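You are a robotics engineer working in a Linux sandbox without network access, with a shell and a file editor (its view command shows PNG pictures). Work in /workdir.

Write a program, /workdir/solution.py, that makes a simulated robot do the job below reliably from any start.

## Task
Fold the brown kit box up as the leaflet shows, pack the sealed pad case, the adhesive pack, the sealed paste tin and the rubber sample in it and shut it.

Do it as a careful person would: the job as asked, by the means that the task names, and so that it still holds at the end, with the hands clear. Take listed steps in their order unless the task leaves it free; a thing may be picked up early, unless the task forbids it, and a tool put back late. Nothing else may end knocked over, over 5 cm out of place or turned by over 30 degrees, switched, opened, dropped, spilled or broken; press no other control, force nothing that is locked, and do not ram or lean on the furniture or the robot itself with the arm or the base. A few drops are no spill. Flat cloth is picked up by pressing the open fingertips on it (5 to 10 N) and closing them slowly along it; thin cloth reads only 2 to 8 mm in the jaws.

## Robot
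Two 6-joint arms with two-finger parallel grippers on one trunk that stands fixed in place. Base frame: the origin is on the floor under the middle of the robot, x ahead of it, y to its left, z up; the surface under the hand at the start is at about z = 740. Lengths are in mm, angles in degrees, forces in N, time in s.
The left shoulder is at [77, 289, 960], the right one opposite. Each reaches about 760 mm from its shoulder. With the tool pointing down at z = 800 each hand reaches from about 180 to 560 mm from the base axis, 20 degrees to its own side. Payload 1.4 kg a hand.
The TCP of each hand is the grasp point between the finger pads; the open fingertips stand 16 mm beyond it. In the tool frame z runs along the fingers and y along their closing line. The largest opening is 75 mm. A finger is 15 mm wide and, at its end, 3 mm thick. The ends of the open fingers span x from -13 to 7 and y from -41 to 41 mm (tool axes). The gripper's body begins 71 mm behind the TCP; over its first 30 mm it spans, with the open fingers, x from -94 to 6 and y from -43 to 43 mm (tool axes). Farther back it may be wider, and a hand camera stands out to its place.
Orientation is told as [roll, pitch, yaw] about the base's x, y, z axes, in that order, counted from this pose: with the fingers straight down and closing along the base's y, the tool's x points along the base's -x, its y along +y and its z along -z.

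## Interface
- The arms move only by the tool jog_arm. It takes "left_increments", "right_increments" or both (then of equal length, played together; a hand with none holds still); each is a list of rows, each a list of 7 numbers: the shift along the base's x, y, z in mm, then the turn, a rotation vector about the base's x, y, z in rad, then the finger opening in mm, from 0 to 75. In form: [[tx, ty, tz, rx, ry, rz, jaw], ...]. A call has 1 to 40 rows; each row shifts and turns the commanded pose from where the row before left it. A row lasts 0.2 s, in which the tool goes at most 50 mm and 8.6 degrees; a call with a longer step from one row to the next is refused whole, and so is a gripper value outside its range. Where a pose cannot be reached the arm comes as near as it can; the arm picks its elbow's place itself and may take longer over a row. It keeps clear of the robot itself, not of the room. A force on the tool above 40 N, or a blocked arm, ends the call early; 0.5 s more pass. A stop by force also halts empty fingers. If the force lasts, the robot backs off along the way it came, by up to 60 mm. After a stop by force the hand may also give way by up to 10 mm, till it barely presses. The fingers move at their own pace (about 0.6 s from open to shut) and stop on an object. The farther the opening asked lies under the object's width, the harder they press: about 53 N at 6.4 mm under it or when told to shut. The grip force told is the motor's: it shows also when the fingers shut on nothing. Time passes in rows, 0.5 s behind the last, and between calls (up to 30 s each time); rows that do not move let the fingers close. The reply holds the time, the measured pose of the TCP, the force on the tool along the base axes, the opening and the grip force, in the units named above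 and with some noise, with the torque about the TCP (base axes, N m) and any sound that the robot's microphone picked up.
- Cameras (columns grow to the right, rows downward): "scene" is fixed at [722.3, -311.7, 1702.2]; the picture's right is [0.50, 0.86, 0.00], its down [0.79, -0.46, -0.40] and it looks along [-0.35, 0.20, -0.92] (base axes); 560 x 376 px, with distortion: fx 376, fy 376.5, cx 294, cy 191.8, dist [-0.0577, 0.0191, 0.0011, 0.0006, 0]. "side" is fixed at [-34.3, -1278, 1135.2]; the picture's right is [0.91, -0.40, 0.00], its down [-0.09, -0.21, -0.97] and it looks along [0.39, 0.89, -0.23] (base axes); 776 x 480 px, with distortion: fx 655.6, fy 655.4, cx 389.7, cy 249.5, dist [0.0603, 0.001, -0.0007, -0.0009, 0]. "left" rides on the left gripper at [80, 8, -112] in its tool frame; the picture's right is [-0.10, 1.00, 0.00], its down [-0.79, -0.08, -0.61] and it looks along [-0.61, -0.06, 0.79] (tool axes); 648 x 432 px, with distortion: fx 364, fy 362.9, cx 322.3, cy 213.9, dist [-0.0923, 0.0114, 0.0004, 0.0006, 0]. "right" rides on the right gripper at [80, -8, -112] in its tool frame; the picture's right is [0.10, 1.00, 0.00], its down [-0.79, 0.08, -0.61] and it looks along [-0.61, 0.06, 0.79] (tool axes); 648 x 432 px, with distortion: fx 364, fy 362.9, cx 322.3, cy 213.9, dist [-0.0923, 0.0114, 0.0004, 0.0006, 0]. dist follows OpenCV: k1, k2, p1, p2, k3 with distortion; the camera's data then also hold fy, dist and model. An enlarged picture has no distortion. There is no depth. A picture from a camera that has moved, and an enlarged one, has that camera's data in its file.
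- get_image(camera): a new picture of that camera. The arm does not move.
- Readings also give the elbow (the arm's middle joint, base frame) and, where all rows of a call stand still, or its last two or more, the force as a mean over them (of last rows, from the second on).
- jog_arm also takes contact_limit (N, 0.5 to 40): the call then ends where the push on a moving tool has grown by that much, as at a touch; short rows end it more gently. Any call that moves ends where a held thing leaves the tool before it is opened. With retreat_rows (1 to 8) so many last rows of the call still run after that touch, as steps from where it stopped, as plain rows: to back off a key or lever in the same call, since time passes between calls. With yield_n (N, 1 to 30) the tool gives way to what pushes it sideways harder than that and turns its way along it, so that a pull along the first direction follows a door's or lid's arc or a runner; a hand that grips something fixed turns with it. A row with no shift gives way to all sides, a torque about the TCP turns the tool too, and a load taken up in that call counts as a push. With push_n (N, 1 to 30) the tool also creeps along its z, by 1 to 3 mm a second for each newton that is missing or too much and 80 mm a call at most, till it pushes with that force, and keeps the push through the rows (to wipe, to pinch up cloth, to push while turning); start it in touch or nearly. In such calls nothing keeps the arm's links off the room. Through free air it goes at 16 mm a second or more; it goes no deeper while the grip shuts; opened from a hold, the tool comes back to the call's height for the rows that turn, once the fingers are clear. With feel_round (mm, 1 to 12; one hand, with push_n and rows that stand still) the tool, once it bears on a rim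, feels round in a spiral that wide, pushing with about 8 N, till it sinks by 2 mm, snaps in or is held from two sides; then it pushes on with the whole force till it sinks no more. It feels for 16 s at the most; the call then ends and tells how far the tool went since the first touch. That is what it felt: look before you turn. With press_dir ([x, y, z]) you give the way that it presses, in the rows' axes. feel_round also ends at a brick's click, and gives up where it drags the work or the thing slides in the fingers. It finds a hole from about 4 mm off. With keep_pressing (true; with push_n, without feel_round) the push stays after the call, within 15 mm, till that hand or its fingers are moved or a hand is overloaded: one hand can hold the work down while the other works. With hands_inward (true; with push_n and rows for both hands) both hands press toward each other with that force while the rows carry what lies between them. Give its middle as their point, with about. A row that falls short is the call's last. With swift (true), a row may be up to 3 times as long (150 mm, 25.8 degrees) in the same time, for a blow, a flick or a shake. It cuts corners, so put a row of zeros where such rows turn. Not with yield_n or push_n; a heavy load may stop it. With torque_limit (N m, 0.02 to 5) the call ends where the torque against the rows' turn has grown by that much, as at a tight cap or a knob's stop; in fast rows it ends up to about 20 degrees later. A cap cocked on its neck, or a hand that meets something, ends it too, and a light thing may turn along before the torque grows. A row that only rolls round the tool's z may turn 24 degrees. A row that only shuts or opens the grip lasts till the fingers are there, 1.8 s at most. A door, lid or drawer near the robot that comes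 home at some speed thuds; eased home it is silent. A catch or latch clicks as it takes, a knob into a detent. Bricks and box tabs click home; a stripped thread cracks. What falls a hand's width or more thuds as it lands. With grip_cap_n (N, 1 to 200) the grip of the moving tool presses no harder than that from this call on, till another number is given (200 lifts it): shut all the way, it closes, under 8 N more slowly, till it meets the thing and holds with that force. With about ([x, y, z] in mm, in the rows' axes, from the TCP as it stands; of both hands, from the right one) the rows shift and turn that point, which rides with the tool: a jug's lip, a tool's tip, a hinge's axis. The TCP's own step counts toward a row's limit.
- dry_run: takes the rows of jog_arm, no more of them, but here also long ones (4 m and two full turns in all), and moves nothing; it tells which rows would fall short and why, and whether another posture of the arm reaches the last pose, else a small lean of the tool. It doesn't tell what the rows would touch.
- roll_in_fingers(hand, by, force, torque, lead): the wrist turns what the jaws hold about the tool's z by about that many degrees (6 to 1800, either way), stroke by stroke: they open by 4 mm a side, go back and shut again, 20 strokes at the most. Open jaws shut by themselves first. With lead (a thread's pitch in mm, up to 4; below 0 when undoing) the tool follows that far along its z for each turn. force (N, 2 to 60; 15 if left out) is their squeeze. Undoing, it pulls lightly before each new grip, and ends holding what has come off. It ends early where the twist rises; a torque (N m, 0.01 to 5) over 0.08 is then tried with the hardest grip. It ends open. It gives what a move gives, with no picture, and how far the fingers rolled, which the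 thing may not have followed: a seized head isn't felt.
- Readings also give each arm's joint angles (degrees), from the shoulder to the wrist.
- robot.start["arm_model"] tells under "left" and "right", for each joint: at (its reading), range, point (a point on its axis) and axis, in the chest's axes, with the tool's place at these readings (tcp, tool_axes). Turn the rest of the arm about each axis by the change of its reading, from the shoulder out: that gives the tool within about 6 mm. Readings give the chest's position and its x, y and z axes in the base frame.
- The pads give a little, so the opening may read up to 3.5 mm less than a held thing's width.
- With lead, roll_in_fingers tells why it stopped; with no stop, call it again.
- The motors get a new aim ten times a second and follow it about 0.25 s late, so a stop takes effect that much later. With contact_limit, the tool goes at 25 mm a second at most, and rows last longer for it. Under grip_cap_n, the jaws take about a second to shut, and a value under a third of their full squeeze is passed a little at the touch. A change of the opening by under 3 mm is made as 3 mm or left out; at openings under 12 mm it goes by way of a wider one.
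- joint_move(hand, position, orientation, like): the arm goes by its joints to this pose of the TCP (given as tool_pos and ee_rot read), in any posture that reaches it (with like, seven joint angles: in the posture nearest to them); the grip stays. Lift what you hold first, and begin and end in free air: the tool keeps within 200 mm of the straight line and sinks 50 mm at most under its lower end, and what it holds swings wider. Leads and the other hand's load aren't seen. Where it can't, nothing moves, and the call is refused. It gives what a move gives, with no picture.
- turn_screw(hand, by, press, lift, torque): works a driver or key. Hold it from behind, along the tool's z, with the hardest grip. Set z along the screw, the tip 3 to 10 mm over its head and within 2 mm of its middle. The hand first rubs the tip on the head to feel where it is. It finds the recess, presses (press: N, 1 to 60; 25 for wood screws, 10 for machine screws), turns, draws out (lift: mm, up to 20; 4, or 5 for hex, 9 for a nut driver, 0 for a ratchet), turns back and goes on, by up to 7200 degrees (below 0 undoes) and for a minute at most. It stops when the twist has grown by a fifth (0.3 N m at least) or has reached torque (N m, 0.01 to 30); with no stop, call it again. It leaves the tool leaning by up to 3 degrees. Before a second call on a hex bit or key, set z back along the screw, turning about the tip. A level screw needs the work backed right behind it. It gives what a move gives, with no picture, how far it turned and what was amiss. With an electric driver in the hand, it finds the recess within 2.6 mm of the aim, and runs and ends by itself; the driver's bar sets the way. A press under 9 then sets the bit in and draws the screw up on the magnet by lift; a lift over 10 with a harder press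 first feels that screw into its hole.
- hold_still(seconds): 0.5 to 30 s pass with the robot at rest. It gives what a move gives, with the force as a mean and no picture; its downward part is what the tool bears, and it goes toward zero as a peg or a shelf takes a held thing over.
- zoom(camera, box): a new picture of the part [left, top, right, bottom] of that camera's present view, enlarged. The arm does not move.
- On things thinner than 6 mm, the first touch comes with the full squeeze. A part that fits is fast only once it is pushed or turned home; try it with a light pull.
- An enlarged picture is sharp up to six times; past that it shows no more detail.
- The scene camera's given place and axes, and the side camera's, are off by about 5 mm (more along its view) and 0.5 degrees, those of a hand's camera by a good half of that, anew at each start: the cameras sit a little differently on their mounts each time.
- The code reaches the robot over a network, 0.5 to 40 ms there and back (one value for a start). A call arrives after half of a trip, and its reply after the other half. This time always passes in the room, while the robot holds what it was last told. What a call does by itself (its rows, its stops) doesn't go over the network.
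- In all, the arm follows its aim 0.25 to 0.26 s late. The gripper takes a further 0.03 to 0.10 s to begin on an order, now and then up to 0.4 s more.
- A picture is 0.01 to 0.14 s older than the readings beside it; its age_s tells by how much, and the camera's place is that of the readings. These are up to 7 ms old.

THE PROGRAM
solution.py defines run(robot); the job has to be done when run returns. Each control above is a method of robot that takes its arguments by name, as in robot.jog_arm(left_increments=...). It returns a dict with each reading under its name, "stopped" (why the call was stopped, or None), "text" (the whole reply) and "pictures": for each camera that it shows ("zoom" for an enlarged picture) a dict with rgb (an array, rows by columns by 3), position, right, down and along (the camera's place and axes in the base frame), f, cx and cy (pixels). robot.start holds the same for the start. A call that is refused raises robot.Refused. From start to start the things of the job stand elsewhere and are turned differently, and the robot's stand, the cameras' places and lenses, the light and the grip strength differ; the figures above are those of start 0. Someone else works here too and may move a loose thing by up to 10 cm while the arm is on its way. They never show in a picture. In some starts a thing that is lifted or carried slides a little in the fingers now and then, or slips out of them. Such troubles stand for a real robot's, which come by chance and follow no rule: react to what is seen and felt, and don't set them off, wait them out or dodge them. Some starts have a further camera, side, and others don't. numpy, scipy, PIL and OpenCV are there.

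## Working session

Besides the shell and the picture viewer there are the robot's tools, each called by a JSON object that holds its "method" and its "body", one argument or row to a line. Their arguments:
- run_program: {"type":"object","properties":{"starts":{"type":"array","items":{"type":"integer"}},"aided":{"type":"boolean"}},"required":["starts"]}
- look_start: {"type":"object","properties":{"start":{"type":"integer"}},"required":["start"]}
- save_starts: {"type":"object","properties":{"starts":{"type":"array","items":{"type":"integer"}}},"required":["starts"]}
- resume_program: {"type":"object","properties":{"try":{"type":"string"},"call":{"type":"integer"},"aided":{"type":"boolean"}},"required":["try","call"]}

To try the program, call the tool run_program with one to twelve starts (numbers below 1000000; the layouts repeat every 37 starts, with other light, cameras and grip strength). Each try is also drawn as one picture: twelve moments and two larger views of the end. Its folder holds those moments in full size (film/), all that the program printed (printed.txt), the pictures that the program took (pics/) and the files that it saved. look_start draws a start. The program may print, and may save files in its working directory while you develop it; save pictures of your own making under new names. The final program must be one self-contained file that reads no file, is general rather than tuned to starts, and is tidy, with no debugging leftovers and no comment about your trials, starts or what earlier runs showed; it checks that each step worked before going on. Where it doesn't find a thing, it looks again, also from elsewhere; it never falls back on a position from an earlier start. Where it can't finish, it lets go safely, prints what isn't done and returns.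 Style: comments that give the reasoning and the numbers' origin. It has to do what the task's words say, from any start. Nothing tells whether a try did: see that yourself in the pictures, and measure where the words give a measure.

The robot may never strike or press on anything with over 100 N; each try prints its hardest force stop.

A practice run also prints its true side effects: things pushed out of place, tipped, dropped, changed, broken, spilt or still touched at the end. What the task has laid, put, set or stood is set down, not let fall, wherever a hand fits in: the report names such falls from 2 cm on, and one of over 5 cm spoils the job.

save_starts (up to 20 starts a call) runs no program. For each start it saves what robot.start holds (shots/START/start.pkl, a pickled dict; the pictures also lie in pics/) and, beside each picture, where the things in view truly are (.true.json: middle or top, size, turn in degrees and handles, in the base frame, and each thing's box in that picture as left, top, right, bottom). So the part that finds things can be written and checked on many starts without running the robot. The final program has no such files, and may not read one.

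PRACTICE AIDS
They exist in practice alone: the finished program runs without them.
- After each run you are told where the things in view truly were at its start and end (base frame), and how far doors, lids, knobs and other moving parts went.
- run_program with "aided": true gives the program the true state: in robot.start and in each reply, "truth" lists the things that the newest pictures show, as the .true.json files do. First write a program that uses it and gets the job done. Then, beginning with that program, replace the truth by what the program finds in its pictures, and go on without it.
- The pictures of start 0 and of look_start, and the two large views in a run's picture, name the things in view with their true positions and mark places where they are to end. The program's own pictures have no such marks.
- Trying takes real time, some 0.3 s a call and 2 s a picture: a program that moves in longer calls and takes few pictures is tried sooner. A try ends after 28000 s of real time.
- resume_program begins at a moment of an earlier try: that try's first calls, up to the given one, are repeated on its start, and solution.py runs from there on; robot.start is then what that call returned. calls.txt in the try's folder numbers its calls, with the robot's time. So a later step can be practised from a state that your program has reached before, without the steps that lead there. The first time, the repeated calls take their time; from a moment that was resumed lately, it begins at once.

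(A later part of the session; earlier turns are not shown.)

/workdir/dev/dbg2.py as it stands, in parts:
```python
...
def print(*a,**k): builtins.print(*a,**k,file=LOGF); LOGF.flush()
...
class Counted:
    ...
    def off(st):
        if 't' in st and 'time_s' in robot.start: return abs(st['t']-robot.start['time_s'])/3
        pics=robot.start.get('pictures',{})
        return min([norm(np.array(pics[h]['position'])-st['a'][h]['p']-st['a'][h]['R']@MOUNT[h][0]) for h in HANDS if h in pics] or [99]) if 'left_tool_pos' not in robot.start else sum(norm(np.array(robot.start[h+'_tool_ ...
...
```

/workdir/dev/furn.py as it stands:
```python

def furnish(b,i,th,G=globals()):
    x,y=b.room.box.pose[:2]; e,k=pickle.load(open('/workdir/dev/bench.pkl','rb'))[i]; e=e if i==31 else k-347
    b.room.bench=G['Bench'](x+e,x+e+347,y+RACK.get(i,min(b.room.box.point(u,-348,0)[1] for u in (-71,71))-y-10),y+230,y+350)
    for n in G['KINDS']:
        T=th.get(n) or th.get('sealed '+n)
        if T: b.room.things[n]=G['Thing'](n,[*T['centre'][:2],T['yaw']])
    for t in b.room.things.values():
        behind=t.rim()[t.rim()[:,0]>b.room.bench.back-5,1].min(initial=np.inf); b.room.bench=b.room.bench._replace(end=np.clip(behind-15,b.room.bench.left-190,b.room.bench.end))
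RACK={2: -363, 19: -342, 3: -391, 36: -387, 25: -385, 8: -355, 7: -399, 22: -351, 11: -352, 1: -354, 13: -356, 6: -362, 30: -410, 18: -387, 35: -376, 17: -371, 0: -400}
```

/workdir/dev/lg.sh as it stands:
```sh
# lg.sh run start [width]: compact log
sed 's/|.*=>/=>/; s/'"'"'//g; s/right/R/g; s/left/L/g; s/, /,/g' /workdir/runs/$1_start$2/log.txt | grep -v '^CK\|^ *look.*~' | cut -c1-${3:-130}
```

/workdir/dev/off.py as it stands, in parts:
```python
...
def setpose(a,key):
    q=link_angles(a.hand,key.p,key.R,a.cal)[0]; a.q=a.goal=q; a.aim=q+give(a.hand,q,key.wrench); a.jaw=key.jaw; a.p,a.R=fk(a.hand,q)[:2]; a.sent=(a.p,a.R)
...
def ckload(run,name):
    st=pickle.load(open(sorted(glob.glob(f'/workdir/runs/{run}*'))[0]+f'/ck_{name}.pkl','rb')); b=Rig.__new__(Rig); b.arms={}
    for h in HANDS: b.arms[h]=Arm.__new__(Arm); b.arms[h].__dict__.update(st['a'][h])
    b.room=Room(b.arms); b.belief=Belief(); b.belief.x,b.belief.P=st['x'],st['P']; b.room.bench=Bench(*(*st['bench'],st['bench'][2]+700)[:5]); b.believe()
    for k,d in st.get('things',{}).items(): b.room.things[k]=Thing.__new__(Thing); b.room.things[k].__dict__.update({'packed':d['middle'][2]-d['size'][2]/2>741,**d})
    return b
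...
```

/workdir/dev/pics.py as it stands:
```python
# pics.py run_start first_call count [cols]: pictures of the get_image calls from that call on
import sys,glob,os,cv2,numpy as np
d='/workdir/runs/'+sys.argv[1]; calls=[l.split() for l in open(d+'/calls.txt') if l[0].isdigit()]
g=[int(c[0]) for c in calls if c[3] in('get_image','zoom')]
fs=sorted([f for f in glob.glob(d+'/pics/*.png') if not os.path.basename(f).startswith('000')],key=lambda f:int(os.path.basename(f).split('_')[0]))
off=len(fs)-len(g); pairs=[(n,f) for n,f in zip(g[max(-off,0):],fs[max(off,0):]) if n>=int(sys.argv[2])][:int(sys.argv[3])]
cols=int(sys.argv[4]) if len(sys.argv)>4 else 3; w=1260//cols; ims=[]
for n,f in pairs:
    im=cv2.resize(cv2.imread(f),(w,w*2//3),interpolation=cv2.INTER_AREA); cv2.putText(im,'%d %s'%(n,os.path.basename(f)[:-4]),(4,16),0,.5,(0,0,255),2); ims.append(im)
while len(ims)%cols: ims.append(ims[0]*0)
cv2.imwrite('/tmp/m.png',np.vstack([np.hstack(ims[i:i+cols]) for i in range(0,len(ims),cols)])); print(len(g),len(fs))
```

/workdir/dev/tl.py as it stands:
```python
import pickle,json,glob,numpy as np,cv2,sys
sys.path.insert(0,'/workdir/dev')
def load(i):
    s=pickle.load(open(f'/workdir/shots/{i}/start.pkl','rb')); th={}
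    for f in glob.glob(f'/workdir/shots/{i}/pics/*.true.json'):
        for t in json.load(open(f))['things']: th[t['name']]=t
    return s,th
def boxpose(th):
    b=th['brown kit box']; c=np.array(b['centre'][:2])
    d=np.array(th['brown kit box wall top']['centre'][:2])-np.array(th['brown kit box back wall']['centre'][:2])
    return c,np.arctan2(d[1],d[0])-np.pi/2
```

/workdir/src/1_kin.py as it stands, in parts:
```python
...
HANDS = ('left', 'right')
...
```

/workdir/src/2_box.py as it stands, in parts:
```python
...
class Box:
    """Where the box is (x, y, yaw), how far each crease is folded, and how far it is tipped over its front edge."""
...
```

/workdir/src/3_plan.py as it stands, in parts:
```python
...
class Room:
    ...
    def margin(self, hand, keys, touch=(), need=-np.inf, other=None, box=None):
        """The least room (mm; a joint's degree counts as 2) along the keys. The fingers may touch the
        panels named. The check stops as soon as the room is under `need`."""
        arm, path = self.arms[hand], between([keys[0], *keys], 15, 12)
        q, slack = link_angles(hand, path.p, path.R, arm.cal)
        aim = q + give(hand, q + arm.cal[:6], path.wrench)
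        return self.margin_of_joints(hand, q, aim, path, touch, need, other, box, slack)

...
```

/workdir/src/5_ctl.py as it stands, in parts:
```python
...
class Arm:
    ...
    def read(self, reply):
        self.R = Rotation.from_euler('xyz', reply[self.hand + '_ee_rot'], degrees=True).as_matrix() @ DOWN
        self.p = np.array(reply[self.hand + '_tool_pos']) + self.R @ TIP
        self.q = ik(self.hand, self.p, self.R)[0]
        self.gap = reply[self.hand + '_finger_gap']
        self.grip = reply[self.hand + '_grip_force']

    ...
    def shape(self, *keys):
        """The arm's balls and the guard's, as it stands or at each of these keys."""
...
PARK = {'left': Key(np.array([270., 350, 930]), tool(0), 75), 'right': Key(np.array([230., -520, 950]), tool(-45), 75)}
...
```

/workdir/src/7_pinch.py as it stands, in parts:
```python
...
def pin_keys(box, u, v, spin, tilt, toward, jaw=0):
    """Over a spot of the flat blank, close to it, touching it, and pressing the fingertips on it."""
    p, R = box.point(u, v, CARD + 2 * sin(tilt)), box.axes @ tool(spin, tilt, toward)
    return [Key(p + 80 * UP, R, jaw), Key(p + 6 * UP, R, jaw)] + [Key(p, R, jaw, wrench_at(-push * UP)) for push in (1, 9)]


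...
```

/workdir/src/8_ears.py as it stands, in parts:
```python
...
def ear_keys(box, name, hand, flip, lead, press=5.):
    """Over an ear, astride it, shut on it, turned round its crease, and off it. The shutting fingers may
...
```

```bash
cd /workdir; grep "^ear nfe" runs/10[126]_start*/log.txt | sed 's/runs.//; s/.log.txt:ear nfe//; s/right/R/; s/left/L/' | awk '{print substr($0,1,175)}'; sed -n 1,60p src/2_box.py
```

```text
101_start37 ('L', -1, 15) (-72, -170, 0, 0, 0) | 0/37/0,68,y0 0/37/0,68,y0 51/0/0,68,y0 2/53/16,89,y1 2/53/150,88,y1 2/53/92,88,y1 40/0/86,69,y1 40/0/86,69,y1 0/37/86,69,y1 =>
101_start38 ('R', -1, 0) None | 50/0/-0,71,y0 2/55/-2,88,y-2 2/55/147,90,y-2 2/55/90,90,y-2 40/0/84,72,y-2 40/0/84,72,y-2 => 84,72,y-2 d 3 1 -2 t452
101_start54 ('L', -1, 0) (-35, -170, 0, 0, 0) | 0/44/0,68,y0 0/43/0,68,y0 49/0/0,68,y0 2/57/1,89,y1 2/56/149,90,y1 2/57/92,89,y1 40/0/85,68,y1 40/0/85,68,y1 0/44/85,68,y1 => 8
101_start55 ('L', -1, 15) (-35, -170, 0, 0, 0) | 0/43/0,67,y0 0/43/0,67,y0 50/0/0,67,y0 2/56/17,90,y2 2/56/150,89,y2 2/56/92,89,y2 40/0/86,67,y2 40/0/86,67,y2 0/43/86,67,y2 =>
101_start67 ('L', -1, 0) (35, -170, 0, 0, 0) | 0/43/1,63,y0 0/44/1,63,y0 52/0/1,63,y0 2/14/-0,89,y0 3/15/149,90,y0 3/14/91,89,y0 40/0/85,64,y0 40/0/85,64,y0 0/44/85,64,y0 => 8
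101_start72 ('R', -1, 0) None | 52/0/0,75,y0 2/52/-1,89,y0 3/54/147,92,y-1 2/53/90,90,y-1 40/0/84,76,y0 40/0/84,76,y0 => 84,76,y0 d -2 1 0 t391
102_start110 ('L', -1, 15) (35, -170, 0, 0, 0) | 0/42/0,71,y0 0/43/0,71,y0 52/0/0,71,y0 2/23/16,89,y1 2/23/150,89,y1 2/23/92,89,y1 40/0/86,71,y1 40/0/86,71,y1 0/42/86,71,y1 =>
102_start38 ('R', -1, 0) (72, 125, -45, 55, -90) | 0/43/-0,72,y0 0/42/-0,72,y0 52/0/-0,72,y0 2/56/-1,90,y-1 2/55/148,90,y-1 2/55/90,89,y-1 40/0/84,72,y-1 40/0/84,72,y-1 0/42/8
102_start76 ('L', -1, 15) (-72, -170, 0, 0, 0) | 0/42/1,68,y0 0/42/1,68,y0 49/0/1,68,y0 2/45/16,90,y1 2/45/150,90,y1 2/45/92,90,y1 40/0/86,68,y1 40/0/86,68,y1 0/42/86,68,y1 =>
102_start77 ('L', -1, 15) (-72, -170, 0, 0, 0) | 0/44/0,70,y0 0/44/0,70,y0 50/0/0,70,y0 2/58/17,90,y1 2/58/150,91,y1 2/58/92,90,y1 40/0/86,70,y1 40/0/86,70,y1 0/44/86,70,y1 =>
102_start80 ('L', -1, 0) (-35, -170, 0, 0, 0) | 0/42/1,67,y0 0/41/1,67,y0 50/0/1,67,y0 2/60/1,89,y1 2/60/148,89,y0 2/60/91,89,y0 40/0/85,68,y0 40/0/85,68,y0 0/41/85,68,y0 => 8
102_start81 ('R', -1, 0) (72, 125, -45, 55, -90) | 0/41/0,72,y0 0/40/0,72,y0 50/0/0,72,y0 2/54/-1,89,y-1 2/53/147,89,y-1 2/53/90,89,y-1 40/0/84,72,y-1 40/0/84,72,y-1 0/41/84,7
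102_start82 ('L', -1, 15) (-35, -170, 0, 0, 0) | 0/44/-0,75,y0 0/44/-0,75,y0 51/0/-0,75,y0 2/57/16,90,y1 2/57/149,90,y1 2/57/92,90,y1 40/0/86,75,y1 40/0/86,75,y1 0/44/86,75,y1
102_start87 ('R', -1, 0) (72, 125, -45, 55, -90) | 0/42/0,69,y0 0/42/0,69,y0 50/0/0,69,y0 2/55/-1,89,y-1 2/55/147,89,y-1 2/55/90,90,y-1 40/0/84,69,y-1 40/0/84,69,y-1 0/42/84,6
102_start93 ('R', -1, 0) None | 50/0/-1,76,y0 2/59/-1,88,y0 2/59/147,90,y-1 2/59/90,89,y-1 40/0/84,76,y-1 40/0/84,76,y-1 => 84,76,y-1 d 1 -1 -1 t509
102_start96 ('L', -1, 0) (35, -170, 0, 0, 0) | 0/45/0,71,y0 0/46/0,71,y0 52/0/0,71,y0 2/59/1,89,y0 2/58/149,89,y0 2/60/91,89,y0 40/0/85,72,y0 40/0/85,72,y0 0/45/85,72,y0 => 85
102_start99 ('R', -1, 0) (72, 125, -45, 55, -90) | 0/40/0,68,y0 0/39/0,68,y0 52/0/0,68,y0 2/51/-1,89,y0 2/51/148,89,y0 2/51/90,89,y0 40/0/85,68,y0 40/0/85,68,y0 0/39/85,68,y0 
106_start115 ('L', -1, 15) (72, -170, 0, 0, 0) | 0/36/-0,75,y0 0/36/-0,75,y0 51/0/-0,75,y0 2/53/16,89,y0 2/52/149,88,y0 2/52/92,88,y0 40/0/85,75,y0 40/0/85,75,y0 0/36/85,75,y0
106_start120 ('R', -1, 0) (72, 125, -45, 55, -90) | 0/36/0,71,y0 0/36/0,71,y0 50/0/0,71,y0 2/51/-1,88,y0 2/50/148,89,y0 2/51/90,89,y0 40/0/85,71,y0 40/0/85,71,y0 0/36/85,71,y0
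106_start123 ('L', -1, 30) (-72, -170, 0, 0, 0) | 0/43/0,67,y0 0/42/0,67,y0 51/0/0,67,y0 2/55/32,90,y1 2/55/150,89,y1 2/55/92,89,y1 40/0/86,68,y1 40/0/86,68,y1 0/42/86,68,y1 =
106_start125 ('L', -1, 0) (-72, -170, 0, 0, 0) | 0/46/0,71,y0 0/46/0,71,y0 50/0/0,71,y0 2/60/1,89,y0 2/60/148,90,y0 2/60/91,90,y0 40/0/85,71,y0 40/0/85,71,y0 0/46/85,71,y0 => 
106_start126 ('L', -1, 15) (-72, -230, 0, 0, 0) | 0/40/0,63,y0 0/41/0,63,y0 49/0/0,63,y0 2/52/17,90,y1 2/52/150,90,y1 2/52/93,90,y1 40/0/86,64,y1 75/0/86,64,y1 75/0/86,64,y1 0
106_start130 ('R', -1, 0) None | 49/0/-2,74,y0 2/59/-2,88,y-2 3/59/146,91,y-3 2/59/89,90,y-3 40/0/84,75,y-2 40/0/84,75,y-2 => 84,75,y-2 d -6 0 -2 t460
106_start131 ('R', -1, 0) (72, 125, -45, 55, -90) | 0/39/-1,69,y0 0/40/-1,69,y0 50/0/-1,69,y0 2/51/-1,89,y-1 2/51/148,90,y-1 2/51/90,90,y-1 40/0/85,69,y-1 40/0/85,69,y-1 0/40/
106_start134 ('R', -1, 0) None | 49/0/-0,68,y0 2/57/-3,88,y-3 14/57/1,91,y-99 2/57/19,91,y-72 40/0/17,67,y-95 40/0/17,67,y-94 => 17,67,y-98 d -279 30 -98 t661
106_start135 ('L', -1, 0) (-35, -170, 0, 0, 0) | 0/44/0,69,y0 0/44/0,69,y0 50/0/0,69,y0 2/60/1,90,y1 2/60/148,90,y1 2/60/92,90,y1 40/0/85,70,y1 40/0/85,70,y1 0/44/85,70,y1 => 
106_start137 ('L', -1, 30) (-72, -170, 0, 0, 0) | 0/42/-0,75,y0 0/42/-0,75,y0 50/0/-0,75,y0 2/56/32,89,y1 2/56/150,90,y1 2/56/93,90,y1 40/0/86,76,y1 40/0/86,76,y1 0/42/86,76,y
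106_start138 ('R', -1, 0) None | 50/0/-1,63,y0 2/57/-3,88,y-3 13/57/2,88,y-93 0/43/-10,57,y-84 0/43/-10,57,y-84 0/43/-1,57,y-86 75/0/-1,57,y-85 75/0/-1,57,y-94 => -1,57,y-94 d
106_start139 ('L', -1, 30) (-72, -170, 0, 0, 0) | 0/43/0,68,y0 0/44/0,68,y0 51/0/0,68,y0 2/58/32,89,y1 2/58/150,88,y1 2/58/93,89,y1 40/0/86,68,y1 40/0/86,68,y1 0/43/86,68,y1 =


# ---------------------------------------------------------------- the box
# Box frame: origin on the table under the floor's middle, u across the blank (away from the robot),
# v along it toward the front wall. The outline was measured in pictures of the flat blank.

Panel = namedtuple('Panel', 'parent pivot axis outline')
CARD = 3.
FLOOR = TABLE + CARD


def make_panels():
    def both(half):
        return half + [(-u, v) for u, v in half[::-1]]

    panels = {
        'floor': (None, (0, 0), (1, 0), both([(91.5, -86.5), (91.5, 86.5)])),
        'front': ('floor', (0, 86.5), (1, 0), both([(92.7, 86.5), (92.7, 139.5)])),
        'top': ('front', (0, 139.5), (1, 0), both([(88.9, 139.5), (88.5, 146.3)])),
        'inner': ('top', (0, 146.3), (1, 0),
                  both([(88.5, 146.3), (85.7, 196.7), (67.5, 196.7), (65.7, 199.5), (35, 199.5), (33.2, 196.7)])),
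        'back': ('floor', (0, -86.5), (-1, 0), both([(91.7, -139.8), (91.7, -86.5)])),
        'lid': ('back', (0, -139.8), (-1, 0), both([(88, -302.8), (88, -139.8)])),
        'flap': ('lid', (0, -302.8), (-1, 0), both([(70.6, -347.8), (82.2, -302.8)])),
    }
    wall = [(91.5, -83.5), (144.3, -83.5), (144.3, 83.5), (91.5, 83.5)]
    ear = [(94.8, 83.3), (142.5, 83.3), (142.5, 122.7), (132.4, 142.7), (94.8, 142.7)]
    wing = [(88, -296.3), (131.8, -279), (131.8, -195.5), (123.5, -178), (114.3, -163.5), (105, -154),
            (96, -147.5), (88, -146.5)]
    for name, s in (('near', -1), ('far', 1)):
        def mirrored(outline, t=1):
            return [(s * u, t * v) for u, v in outline][::s * t]

        panels[name] = ('floor', (s * 91.5, 0), (0, -s), mirrored(wall))
        panels[name + ' front ear'] = (name, (s * 118.6, 83.3), (1, 0), mirrored(ear))
        panels[name + ' back ear'] = (name, (s * 118.6, -83.3), (-1, 0), mirrored(ear, -1))
        panels[name + ' wing'] = ('lid', (s * 87, -237), (0, -s), mirrored(wing))
    return {name: Panel(parent, np.array([*pivot, CARD / 2]), np.array([*axis, 0.]), np.array(outline, float))
            for name, (parent, pivot, axis, outline) in panels.items()}


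PANELS = make_panels()
HINGES = list(PANELS)[1:]
SLOTS = [np.array([(s * 32, 77.4), (s * 32, 82), (s * 68.7, 82), (s * 68.7, 77.4)][::s]) for s in (1, -1)]


def half_planes(outline):
    hull = cv2.convexHull(outline.astype(np.float32))[:, 0].astype(float)
    edge = np.roll(hull, -1, 0) - hull
    normal = np.c_[edge[:, 1], -edge[:, 0]] / norm(edge)[:, None]
    return normal, dot(normal, hull)


BOUNDS = {name: half_planes(panel.outline) for name, panel in PANELS.items()}


class Box:
    """Where the box is (x, y, yaw), how far each crease is folded, and how far it is tipped over its front edge."""

    def __init__(self, pose, angles=None, tilt=0.):
```

```bash
cd /workdir; cat > /tmp/a2.py <<'E'
exec(open('/workdir/dev/off.py').read())
b=ckload('106_start134',2); room=b.room
for h in HANDS: setpose(b.arms[h],PARK[h])
ang=dict(room.box.angles); ang['near back ear']=93; ang['far back ear']=92
name='near front ear'; res={}
poses=([452,-225,0],[410,-225,0],[452,-235,-12],[425,-225,-30],[400,-260,0])
for pose in poses:
    box=Box(np.array(pose,float),ang)
    keys=ear_keys(box,name,'right',-1,0); swept=room.arms['right'].shape(*keys[:11])
    for u,v in ((72,125),(80,128),(45,125),(72,60)):
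      for spin in (-90,-65,-45,-20,10,45):
        for tilt in (40,48,55,62,70):
          for tw in (-120,-105,-90,-75,-60,-40):
            pin=(u,v,spin,tilt,tw)
            m=room.margin('left',pin_keys(box,*pin),('floor','front','top','back','lid'),-6,swept,box)
            res.setdefault(pin,[]).append((m,min(room.why,key=room.why.get)))
L=sorted(res.items(),key=lambda kv:-sum(min(max(m,-6),8) for m,_ in kv[1]))
for k,v in L[:14]: print(k,[(round(m,1),w[:5]) for m,w in v])
print(res[(72,125,-45,55,-90)])
for i,p in enumerate(poses):
    k=max(res,key=lambda k:res[k][i][0]); print(p,k,res[k][i])
E
time python3 /tmp/a2.py
```

```text
(45, 125, -65, 55, -105) [(np.float64(-12.9), 'joint'), (np.float64(0.3), 'table'), (np.float64(-39.0), 'reach'), (np.float64(-65.6), 'reach'), (np.float64(-1.0), 'reach')]
(72, 125, -45, 55, -90) [(np.float64(-3.5), 'reach'), (np.float64(-2.1), 'far f'), (np.float64(-28.8), 'reach'), (np.float64(-56.4), 'reach'), (np.float64(-2.1), 'far f')]
(45, 125, -45, 62, -105) [(np.float64(-12.9), 'joint'), (np.float64(-1.2), 'inner'), (np.float64(-42.3), 'reach'), (np.float64(-72.7), 'reach'), (np.float64(-1.2), 'inner')]
(80, 128, -45, 48, -75) [(np.float64(-3.7), 'guard'), (np.float64(-3.4), 'guard'), (np.float64(-17.8), 'reach'), (np.float64(-39.9), 'reach'), (np.float64(-2.7), 'guard')]
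(72, 125, -20, 62, -75) [(np.float64(-3.3), 'table'), (np.float64(-3.3), 'table'), (np.float64(-12.9), 'joint'), (np.float64(-34.2), 'reach'), (np.float64(-3.3), 'table')]
(80, 128, -20, 62, -75) [(np.float64(-3.3), 'table'), (np.float64(-3.3), 'table'), (np.float64(-12.9), 'joint'), (np.float64(-37.0), 'reach'), (np.float64(-3.3), 'table')]
(72, 125, -65, 48, -90) [(np.float64(-12.9), 'joint'), (np.float64(-2.6), 'guard'), (np.float64(-29.1), 'reach'), (np.float64(-52.5), 'reach'), (np.float64(-2.1), 'guard')]
(80, 128, -20, 55, -75) [(np.float64(-3.7), 'guard'), (np.float64(-3.6), 'guard'), (np.float64(-14.5), 'reach'), (np.float64(-40.3), 'reach'), (np.float64(-3.5), 'guard')]
(80, 128, -65, 48, -90) [(np.float64(-12.9), 'joint'), (np.float64(-2.5), 'far f'), (np.float64(-31.4), 'reach'), (np.float64(-55.2), 'reach'), (np.float64(-2.5), 'far f')]
(45, 125, -45, 55, -105) [(np.float64(-15.3), 'reach'), (np.float64(-2.0), 'reach'), (np.float64(-42.2), 'reach'), (np.float64(-69.1), 'reach'), (np.float64(-3.5), 'reach')]
(72, 125, -20, 55, -90) [(np.float64(-5.1), 'reach'), (np.float64(-3.3), 'guard'), (np.float64(-31.3), 'reach'), (np.float64(-59.9), 'reach'), (np.float64(-3.1), 'guard')]
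(72, 125, -45, 48, -90) [(np.float64(-12.9), 'joint'), (np.float64(-3.7), 'far f'), (np.float64(-32.4), 'reach'), (np.float64(-56.5), 'reach'), (np.float64(-3.7), 'far f')]
(45, 125, -20, 62, -90) [(np.float64(-4.7), 'inner'), (np.float64(-4.7), 'inner'), (np.float64(-19.3), 'reach'), (np.float64(-51.5), 'reach'), (np.float64(-4.7), 'inner')]
(72, 125, -20, 62, -90) [(np.float64(-4.7), 'inner'), (np.float64(-4.7), 'inner'), (np.float64(-28.3), 'reach'), (np.float64(-60.4), 'reach'), (np.float64(-4.7), 'inner')]
[(np.float64(-3.462951250297124), 'reach'), (np.float64(-2.1379160700894833), 'far front ear'), (np.float64(-28.78740022195882), 'reach'), (np.float64(-56.431575614072734), 'reach'), (np.float64(-2.1379160700898634), 'far front ear')]
[452, -225, 0] (72, 125, -20, 62, -75) (np.float64(-3.261240660664612), 'table')
[410, -225, 0] (45, 125, -65, 55, -105) (np.float64(0.3212537795998287), 'table')
[452, -235, -12] (80, 128, -90, 55, -60) (np.float64(-6.394514102565154), 'table')
[425, -225, -30] (45, 125, -90, 55, -60) (np.float64(-6.39451410256504), 'table')
[400, -260, 0] (45, 125, -65, 55, -105) (np.float64(-1.028170440811569), 'reach')
real	0m9.093s
user	0m9.010s
sys	0m0.219s
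```

```bash
cd /workdir; sh dev/lg.sh 106 139 200 | sed -n '/== pack/,$p' | head -40; sh dev/lg.sh 106 139 170 | grep "^==\|^shift\|!" | cut -c1-200
```

```text
== pack the four things front=90 top=89 inner=90 back=39 lid=3 flap=47 near=89 nfe=90 nbe=92 nw=99 far=89 ffe=90 fbe=91 fw=98 [422. -39.   0.] [420. -43.   0.] 
tuck_lid -15 -15 n763 [422. -39.   0.]
    l0 39,3,47 | r59 90,59,47 | l0 90,59,47 | l58 90,59,47 | l58 86,73,87 |    look 775 L 0.77 lid:69/73~1
l57 86,78,90 | l58 86,78,90 | r59 86,78,90 |    look 781 scene 1.00 flap:80/90~3
=> 86,78,90 d 1 0 -1 t1474
tuck_lid -15 -15 n783 [421. -41.  -1.]
l0 86,78,90 | r58 86,78,90 | l0 86,78,90 |    look 792 L 0.89 flap:82/90~1
l58 86,78,90 | l58 86,78,90 |    look 795 L 0.73 lid:67/78~1 flap:107/90~2
l58 86,78,90 | l58 86,78,90 | r59 86,78,90 |    look 801 scene 0.97 flap:80/90~3
=> 86,78,90 d 4 -26 0 t1530
tuck_lid -28 -15 n803 [427. -67.  -1.]
l0 86,78,90 | r58 86,78,90 | l0 86,78,90 |    look 812 L 0.83 flap:81/90~1 fw:79/98~2
l57 86,78,90 | l57 86,78,90 |    look 815 L 0.69 flap:104/90~2 lid:65/78~1
l57 86,78,90 | l57 86,78,90 | r59 86,78,90 |    look 821 scene 0.99 flap:76/90~3
=> 86,78,90 d 6 -16 0 t1585
tuck_lid -28 -15 n823 [431. -83.  -1.]
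l0 86,78,90 | r58 86,78,90 | l0 86,78,90 |    look 832 L 0.87 flap:81/90~1 fw:71/98~11
l58 86,78,90 | l58 86,78,90 |    look 835 L 0.68 flap:106/90~8
l58 86,78,90 | l58 86,78,90 | r58 86,78,90 |    look 843 R 0.96 flap:81/90~1 fw:80/98~2
=> 86,78,90 d 3 -20 -1 t1640
tuck_lid -28 -15 n843 [ 434. -103.   -2.]
l0 86,78,90 | r58 86,78,90 | l0 86,78,90 |    look 852 L 0.80 flap:82/90~1 fw:80/98~2
l58 86,78,90 | l58 86,78,90 |    look 855 L 0.71 flap:105/90~8 fw:80/98~2
l58 86,78,90 | l58 86,78,90 | r58 86,78,90 |    look 863 R 0.98 fw:80/98~2 flap:81/90~2
=> 86,78,90 d 6 -26 0 t1693
Beginning the step anew: the lid does not stay shut
tuck_lid -28 -15 n865 [ 442. -128.   -2.]
l0 86,78,90 | r58 86,78,90 | l0 86,78,90 |    look 873 L 0.79 flap:81/90~1 fw:80/98~2
l58 86,78,90 | l58 86,78,90 |    look 876 L 0.81 flap:84/90~1
l57 86,78,90 | l58 86,78,90 | r58 86,78,90 |    look 884 R 0.94 flap:81/90~1
=> 86,78,90 d 8 -13 -1 t1767
   cpu plan_shut 104
tuck_lid -28 -15 n884 [ 448. -141.   -4.]
l0 86,78,90 | r58 86,78,90 | l0 86,78,90 |    look 893 L 0.84 flap:81/90~1 fw:76/97~12
l58 86,78,90 | l58 86,78,90 |    look 896 L 0.78 flap:95/90~2
l58 86,78,90 | l58 86,78,90 | r59 86,78,90 |    look 902 scene 0.99 fbe:82/89~2
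=> 86,78,90 d 7 -24 -2 t1850
   no room at [ 456. -166.   -5.] Bench(edge=np.float64(254.08125902447216),back=np.float64(601.0812590244722),R=np.float64(-473.3696740164174),end=np.float64(103.94360270768442),L=np.float64(266.9366
   cpu plan_shut 103
Beginning the step anew: no room for the hands (lid)
== find the blank  [409. -83.   5.] [410. -86.   5.] [ 254.  601. -473.  144.  267.]
shift [427. -62.   0.] (far,50,1,0) => 87 d 20 22 -4 t147
== raise the side walls top=14 near=67 far=86 ffe=-12 fbe=-8 [417. -51.  -0.] [421. -54.   0.] 
shift [378. -63.   1.] (near,0,1,0) => 68 d -35 -13 1 t451
== fold the ears in top=14 near=68 nfe=86 nbe=92 far=87 ffe=85 fbe=91 [381. -63.   2.] [382. -66.   2.] 
shift [ 417. -102.    2.] (near,0,1,0) => 68 d 37 -40 0 t528
== roll the front wall over front=90 top=90 inner=89 near=89 nfe=90 nbe=92 far=89 ffe=90 fbe=91 [ 424. -101.    1.] [ 425. -106.    1.] 
  ! 360 move R: r 6 (R): the force on the tool passed its limit at 40 N (the rea
  ! 435 move R: r 2 (R): the force on the tool passed its limit at 40 N (the rea
shift [421. -16. -24.] (near,0,1,0) => 90 d -10 81 -31 t981
shift [411. -39.   0.] (near,0,1,0) => 90 d -4 -24 24 t1036
  ! 591 move R: r 1 (R): the force on the tool passed its limit at 40 N (the rea
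== fold the wings and the flap front=90 top=90 inner=89 flap=47 near=90 nfe=90 nbe=92 nw=99 far=89 ffe=90 fbe=91 fw=98 [417. -36.   0.] [420. -42.   0.] 
== raise the lid front=90 top=89 inner=90 back=40 lid=3 flap=47 near=89 nfe=90 nbe=92 nw=99 far=89 ffe=90 fbe=91 fw=98 [420. -37.  -1.] [422. -42.  -1.] 
    l72  | l72  | l50  | l50  |   ! 635 move L: r 6 (L): the held thing L the tool; the commanded pose is now t
== pack the four things front=90 top=89 inner=90 back=39 lid=3 flap=47 near=89 nfe=90 nbe=92 nw=99 far=89 ffe=90 fbe=91 fw=98 [422. -39.   0.] [420. -43.   0.] 
```

```bash
cd /workdir; cat src/9b_lid.py | sed -n '/^def shut_keys\|^class Shut\|^def jig/,$p' | head -150; sh dev/lg.sh 106 139 200 | sed -n '/== raise the lid/,/== pack/p' | grep -v "^    l[0-9]* *=>" | cut -c1-200 | head -40
```

```text
def shut_keys(box, lean):
    """The front fingertip stands the lid up, slides down it, and carries it over until the wings are in.
    The other one then comes down on the back wall, and the two hold the corner between them."""
    def key(back, lid, radius, force, gap=0., off=0.):
        one = lid_key(box, lean, back, lid, radius, 40, force, off)
        gap = (box.local(one.p)[1] + 88) / cos(40) if gap is None else gap
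        return one._replace(p=one.p - gap / 2 * one.R[:, 1], jaw=gap, wrench=wrench_at(one.wrench[:3], gap / 2 * one.R[:, 1]))

    back, lid = box.angles['back'], box.angles['lid']
    if back + lid < 100:
        keys = [key(back, lid, 135, 0, off=30), key(back, lid, 135, 0), key(max(80, back), lid + 8, 135, 1), key(88, lid + 10, 55, 1.5)]
    else:
        keys = [key(back, lid, 55, 0, off=30), key(back, lid, 55, 0)]
    keys.insert(0, keys[0]._replace(p=keys[0].p - 45 * keys[0].R[:, 2]))
    return keys + [key(90, max(42, lid), 50, 2, 20), key(90, max(42, lid), 50, 2, 75), key(90, 62, 50, 1.8, 75), key(90, 62, 50, 1.8, None)]


def tuck_keys(box, lean, slip=0.):
    """One fingertip folds the flap past square while the other one brings the lid down, until the flap's edge
    is behind the front wall. The hand then rolls the first one out, and presses the lid home with the second.
    `slip` shifts all that toward the front wall."""
    gap, radius, start = 58, 32, box.angles['flap']

    def key(lid, flap, off=0., roll=None, press=1.):
        folds = {'back': 90, 'lid': lid, 'flap': flap}
        frames = box.folded(folds).frames()
        (R, t), (top, corner) = frames['flap'], frames['lid']
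        if roll is None:
            tip = t + R @ [0, PANELS['flap'].pivot[1] - radius, 0]
            axes = across(box, 90 - lid - np.degrees(np.arcsin((tip - corner) @ top[:, 2] / gap)), lean)
            push = min(3.5 * max(flap - start, 0), crease_moment(flap)) / radius * .85
        else:
            axes, push = across(box, roll, lean), 0
            tip = corner + top @ [0, PANELS['lid'].pivot[1] - 108, 0] + gap * axes[:, 1]
        lever = gap / 2 * axes[:, 1]
        return Key(tip - lever + off * UP + slip * box.axes[:, 1], axes, gap,
                   wrench_at(push * R[:, 2], lever) + wrench_at(press * top[:, 2], -lever), folds)

    return ([key(62, start, 40, press=0), key(62, start, 5, press=0), key(63, 70, press=0), key(65, 85, press=0), key(68, 106)]
            + [key(72, 110), key(78, 108), key(80, 98, roll=-8, press=2), key(84, 94, roll=2, press=3)]
            + [key(90, 90, off, 7, press) for off, press in ((2, 4), (5, 0), (40, 0))])


def plan_shut(room, box, floor, name):
    def left_margin(lean, need):
        return min(room.margin('left', keys(box, lean), FRONT_PARTS + LID_PARTS, need, room.parked('right'), box)
                   for keys in (tuck_keys, stop_keys))

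    def right_margin(lean, need):
        keys = shut_keys(box, lean)
        return min(room.margin('right', keys, LID_PARTS, need, room.arms['left'].shape(stop_keys(box, left)[-1]), box) + 4,
                   room.margin('right', keys[-1:], LID_PARTS, need, room.arms['left'].shape(tuck_keys(box, left)[5]), box))

    leans = [(abs(lean + 10) / 10, lean) for lean in (0, -15, -28)]
    left, score = room.best(leans, left_margin, floor)
    if left is None:
        return None, floor
    right, other = room.best(leans, right_margin, floor)
    return (None if right is None else (left, right)), min(score, other)


def tuck_lid(rig, left, right):
    """The box weighs next to nothing, so each hand in turn takes up the other one's push."""
    room = rig.room
    if arrive(rig, 'left', stop_keys(room.box, left)[0]):
        stop, push = stop_keys(room.box, left), shut_keys(room.box, right)
        with rig.backing_off(*HANDS):
            rig.move('left', stop[1:], 6, rest=1)
            rig.travel('right', push[0], 1)
            rig.belief.folded('back', 89, 2)
            rig.belief.folded('lid', 60, 10)
            rig.belief.moved(4)
            rig.move('right', push[1:], 8, rest=2, brace=.8)
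            rig.move('left', stop[:1])
            rig.believe()
            rig.travel('left', tuck_keys(room.box, left)[0], 1)
            if not rig.look('left') or room.box.angles['lid'] < 50:
                raise Stopped('the wings catch on the side walls')
            box = room.box
            tuck = tuck_keys(box, left)
            rig.move('left', tuck[1:2], rest=1)
            rig.move('left', tuck[2:5], 6, rest=2, brace=.6)
            rig.belief.folded('flap', 106, 8)
            rig.belief.folded('lid', 68, 3)
            rig.belief.moved(3)
            rig.look('left')
            slip = np.clip(room.box.angles['flap'] - 104, -16, 16) * .4    # a degree is 0.56 mm at the fingertip
            tuck = tuck_keys(box, left, slip)
            rig.move('left', tuck[5:10], 6, rest=5, brace=.6)
            rig.move('left', tuck[10:])
            rig.move('right', [Key(push[-1].p - 70 * push[-1].R[:, 2], push[-1].R, push[-1].jaw)])
            for name, angle, spread in (('back', 87, 4), ('lid', 88, 14), ('flap', 75, 20)):
                rig.belief.folded(name, angle, spread)
        rig.belief.moved(10)
    recognise(rig, 'right', LID_PARTS[:2], ((40, 5), (52, 25), (70, 40), (85, 58), (88, 76), (88, 94)), 2)


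def shut_lid(rig):
    """With its flap anywhere but inside, the lid springs up by 15 degrees or more."""
    for _ in range(5):
        tuck_lid(rig, *make_room(rig, plan_shut, 'lid'))
        if rig.room.box.angles['back'] > 82 and rig.room.box.angles['back'] + rig.room.box.angles['lid'] > 174:
            return
    raise Trouble('the lid does not stay shut')
== raise the lid front=90 top=89 inner=90 back=40 lid=3 flap=47 near=89 nfe=90 nbe=92 nw=99 far=89 ffe=90 fbe=91 fw=98 [420. -37.  -1.] [422. -42.  -1.] 
carry pad case[633. 192. 157.] False L 42 46 -47 pad case[381.  -8. 449.] 269 n624 [420. -37.  -1.]
    l72  | l72  | l50  | l50  |   ! 635 move L: r 6 (L): the held thing L the tool; the commanded pose is now t
l22  | Backing off. L hand: stopped in row 6 (L hand): the held thing L the tool; the commanded pose is now the measured one
l9  =>  d 0 0 0 t1202
    true [635. 190. 749. -23.] -> [602. 151. 749. -95.] hoped [634. 191. -24.]
carry pad case[599. 155.  85.] False L 35 46 -71 pad case[380. -77. 517.] 337 n641 [420. -37.  -1.]
    l72  | l72  | l49  | l49  | l49  |    look 653 L 0.99 nw:95/99~1
l49  =>  d -2 -1 1 t1239
    true [602. 151. 749. -95.] -> [375. -77. 752. -32.] hoped [380. -78. 517.]
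carry adhesive pack[464. 193.  52.] False L 15 32 52 adhesive pack[460. -10. 270.] 270 n667 [420. -39.  -0.]
    true [ 466.  189.  750. -128.] -> [457. -10. 753.  90.] hoped [460. -11. 270.]
carry adhesive pack[456.  -5.  90.] False L 15 32 -90 adhesive pack[458. -10. 494.] 314 n691 [418. -39.  -1.]
    =>  d 0 0 0 t1300
    true [457. -10. 753.  90.] -> [457. -10. 753.  90.] hoped [456.  -5.  90.]
carry paste tin[328. 174.  18.] False L 25 46 -55 paste tin[460. -80. 315.] 315 n704 [420. -40.  -0.]
    =>  d 0 0 0 t1326
    true [327. 171. 749. -57.] -> [327. 171. 749. -57.] hoped [328. 174.  18.]
carry paste tin[328. 173.  16.] True L 25 46 -55 paste tin[460. -80. 315.] 315 n712 [420. -40.  -0.]
    true [327. 171. 749. -57.] -> [456. -80. 752. -47.] hoped [461. -80. 315.]
carry rubber sample[335. 231.  -1.] False L 15 40 16 rubber sample[381. -10. 292.] 292 n742 [421. -39.  -0.]
    true [335. 227. 749.   5.] -> [376. -10. 752. -79.] hoped [381. -11. 292.]
== pack the four things front=90 top=89 inner=90 back=39 lid=3 flap=47 near=89 nfe=90 nbe=92 nw=99 far=89 ffe=90 fbe=91 fw=98 [422. -39.   0.] [420. -43.   0.] 
```

```bash
cd /workdir; python3 dev/pics.py 106_start139 762 9 3; tail -25 runs/106_start139/printed.txt | cut -c1-220
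```

```text
175 175
STOP shut the lid no room for the hands (lid)
```

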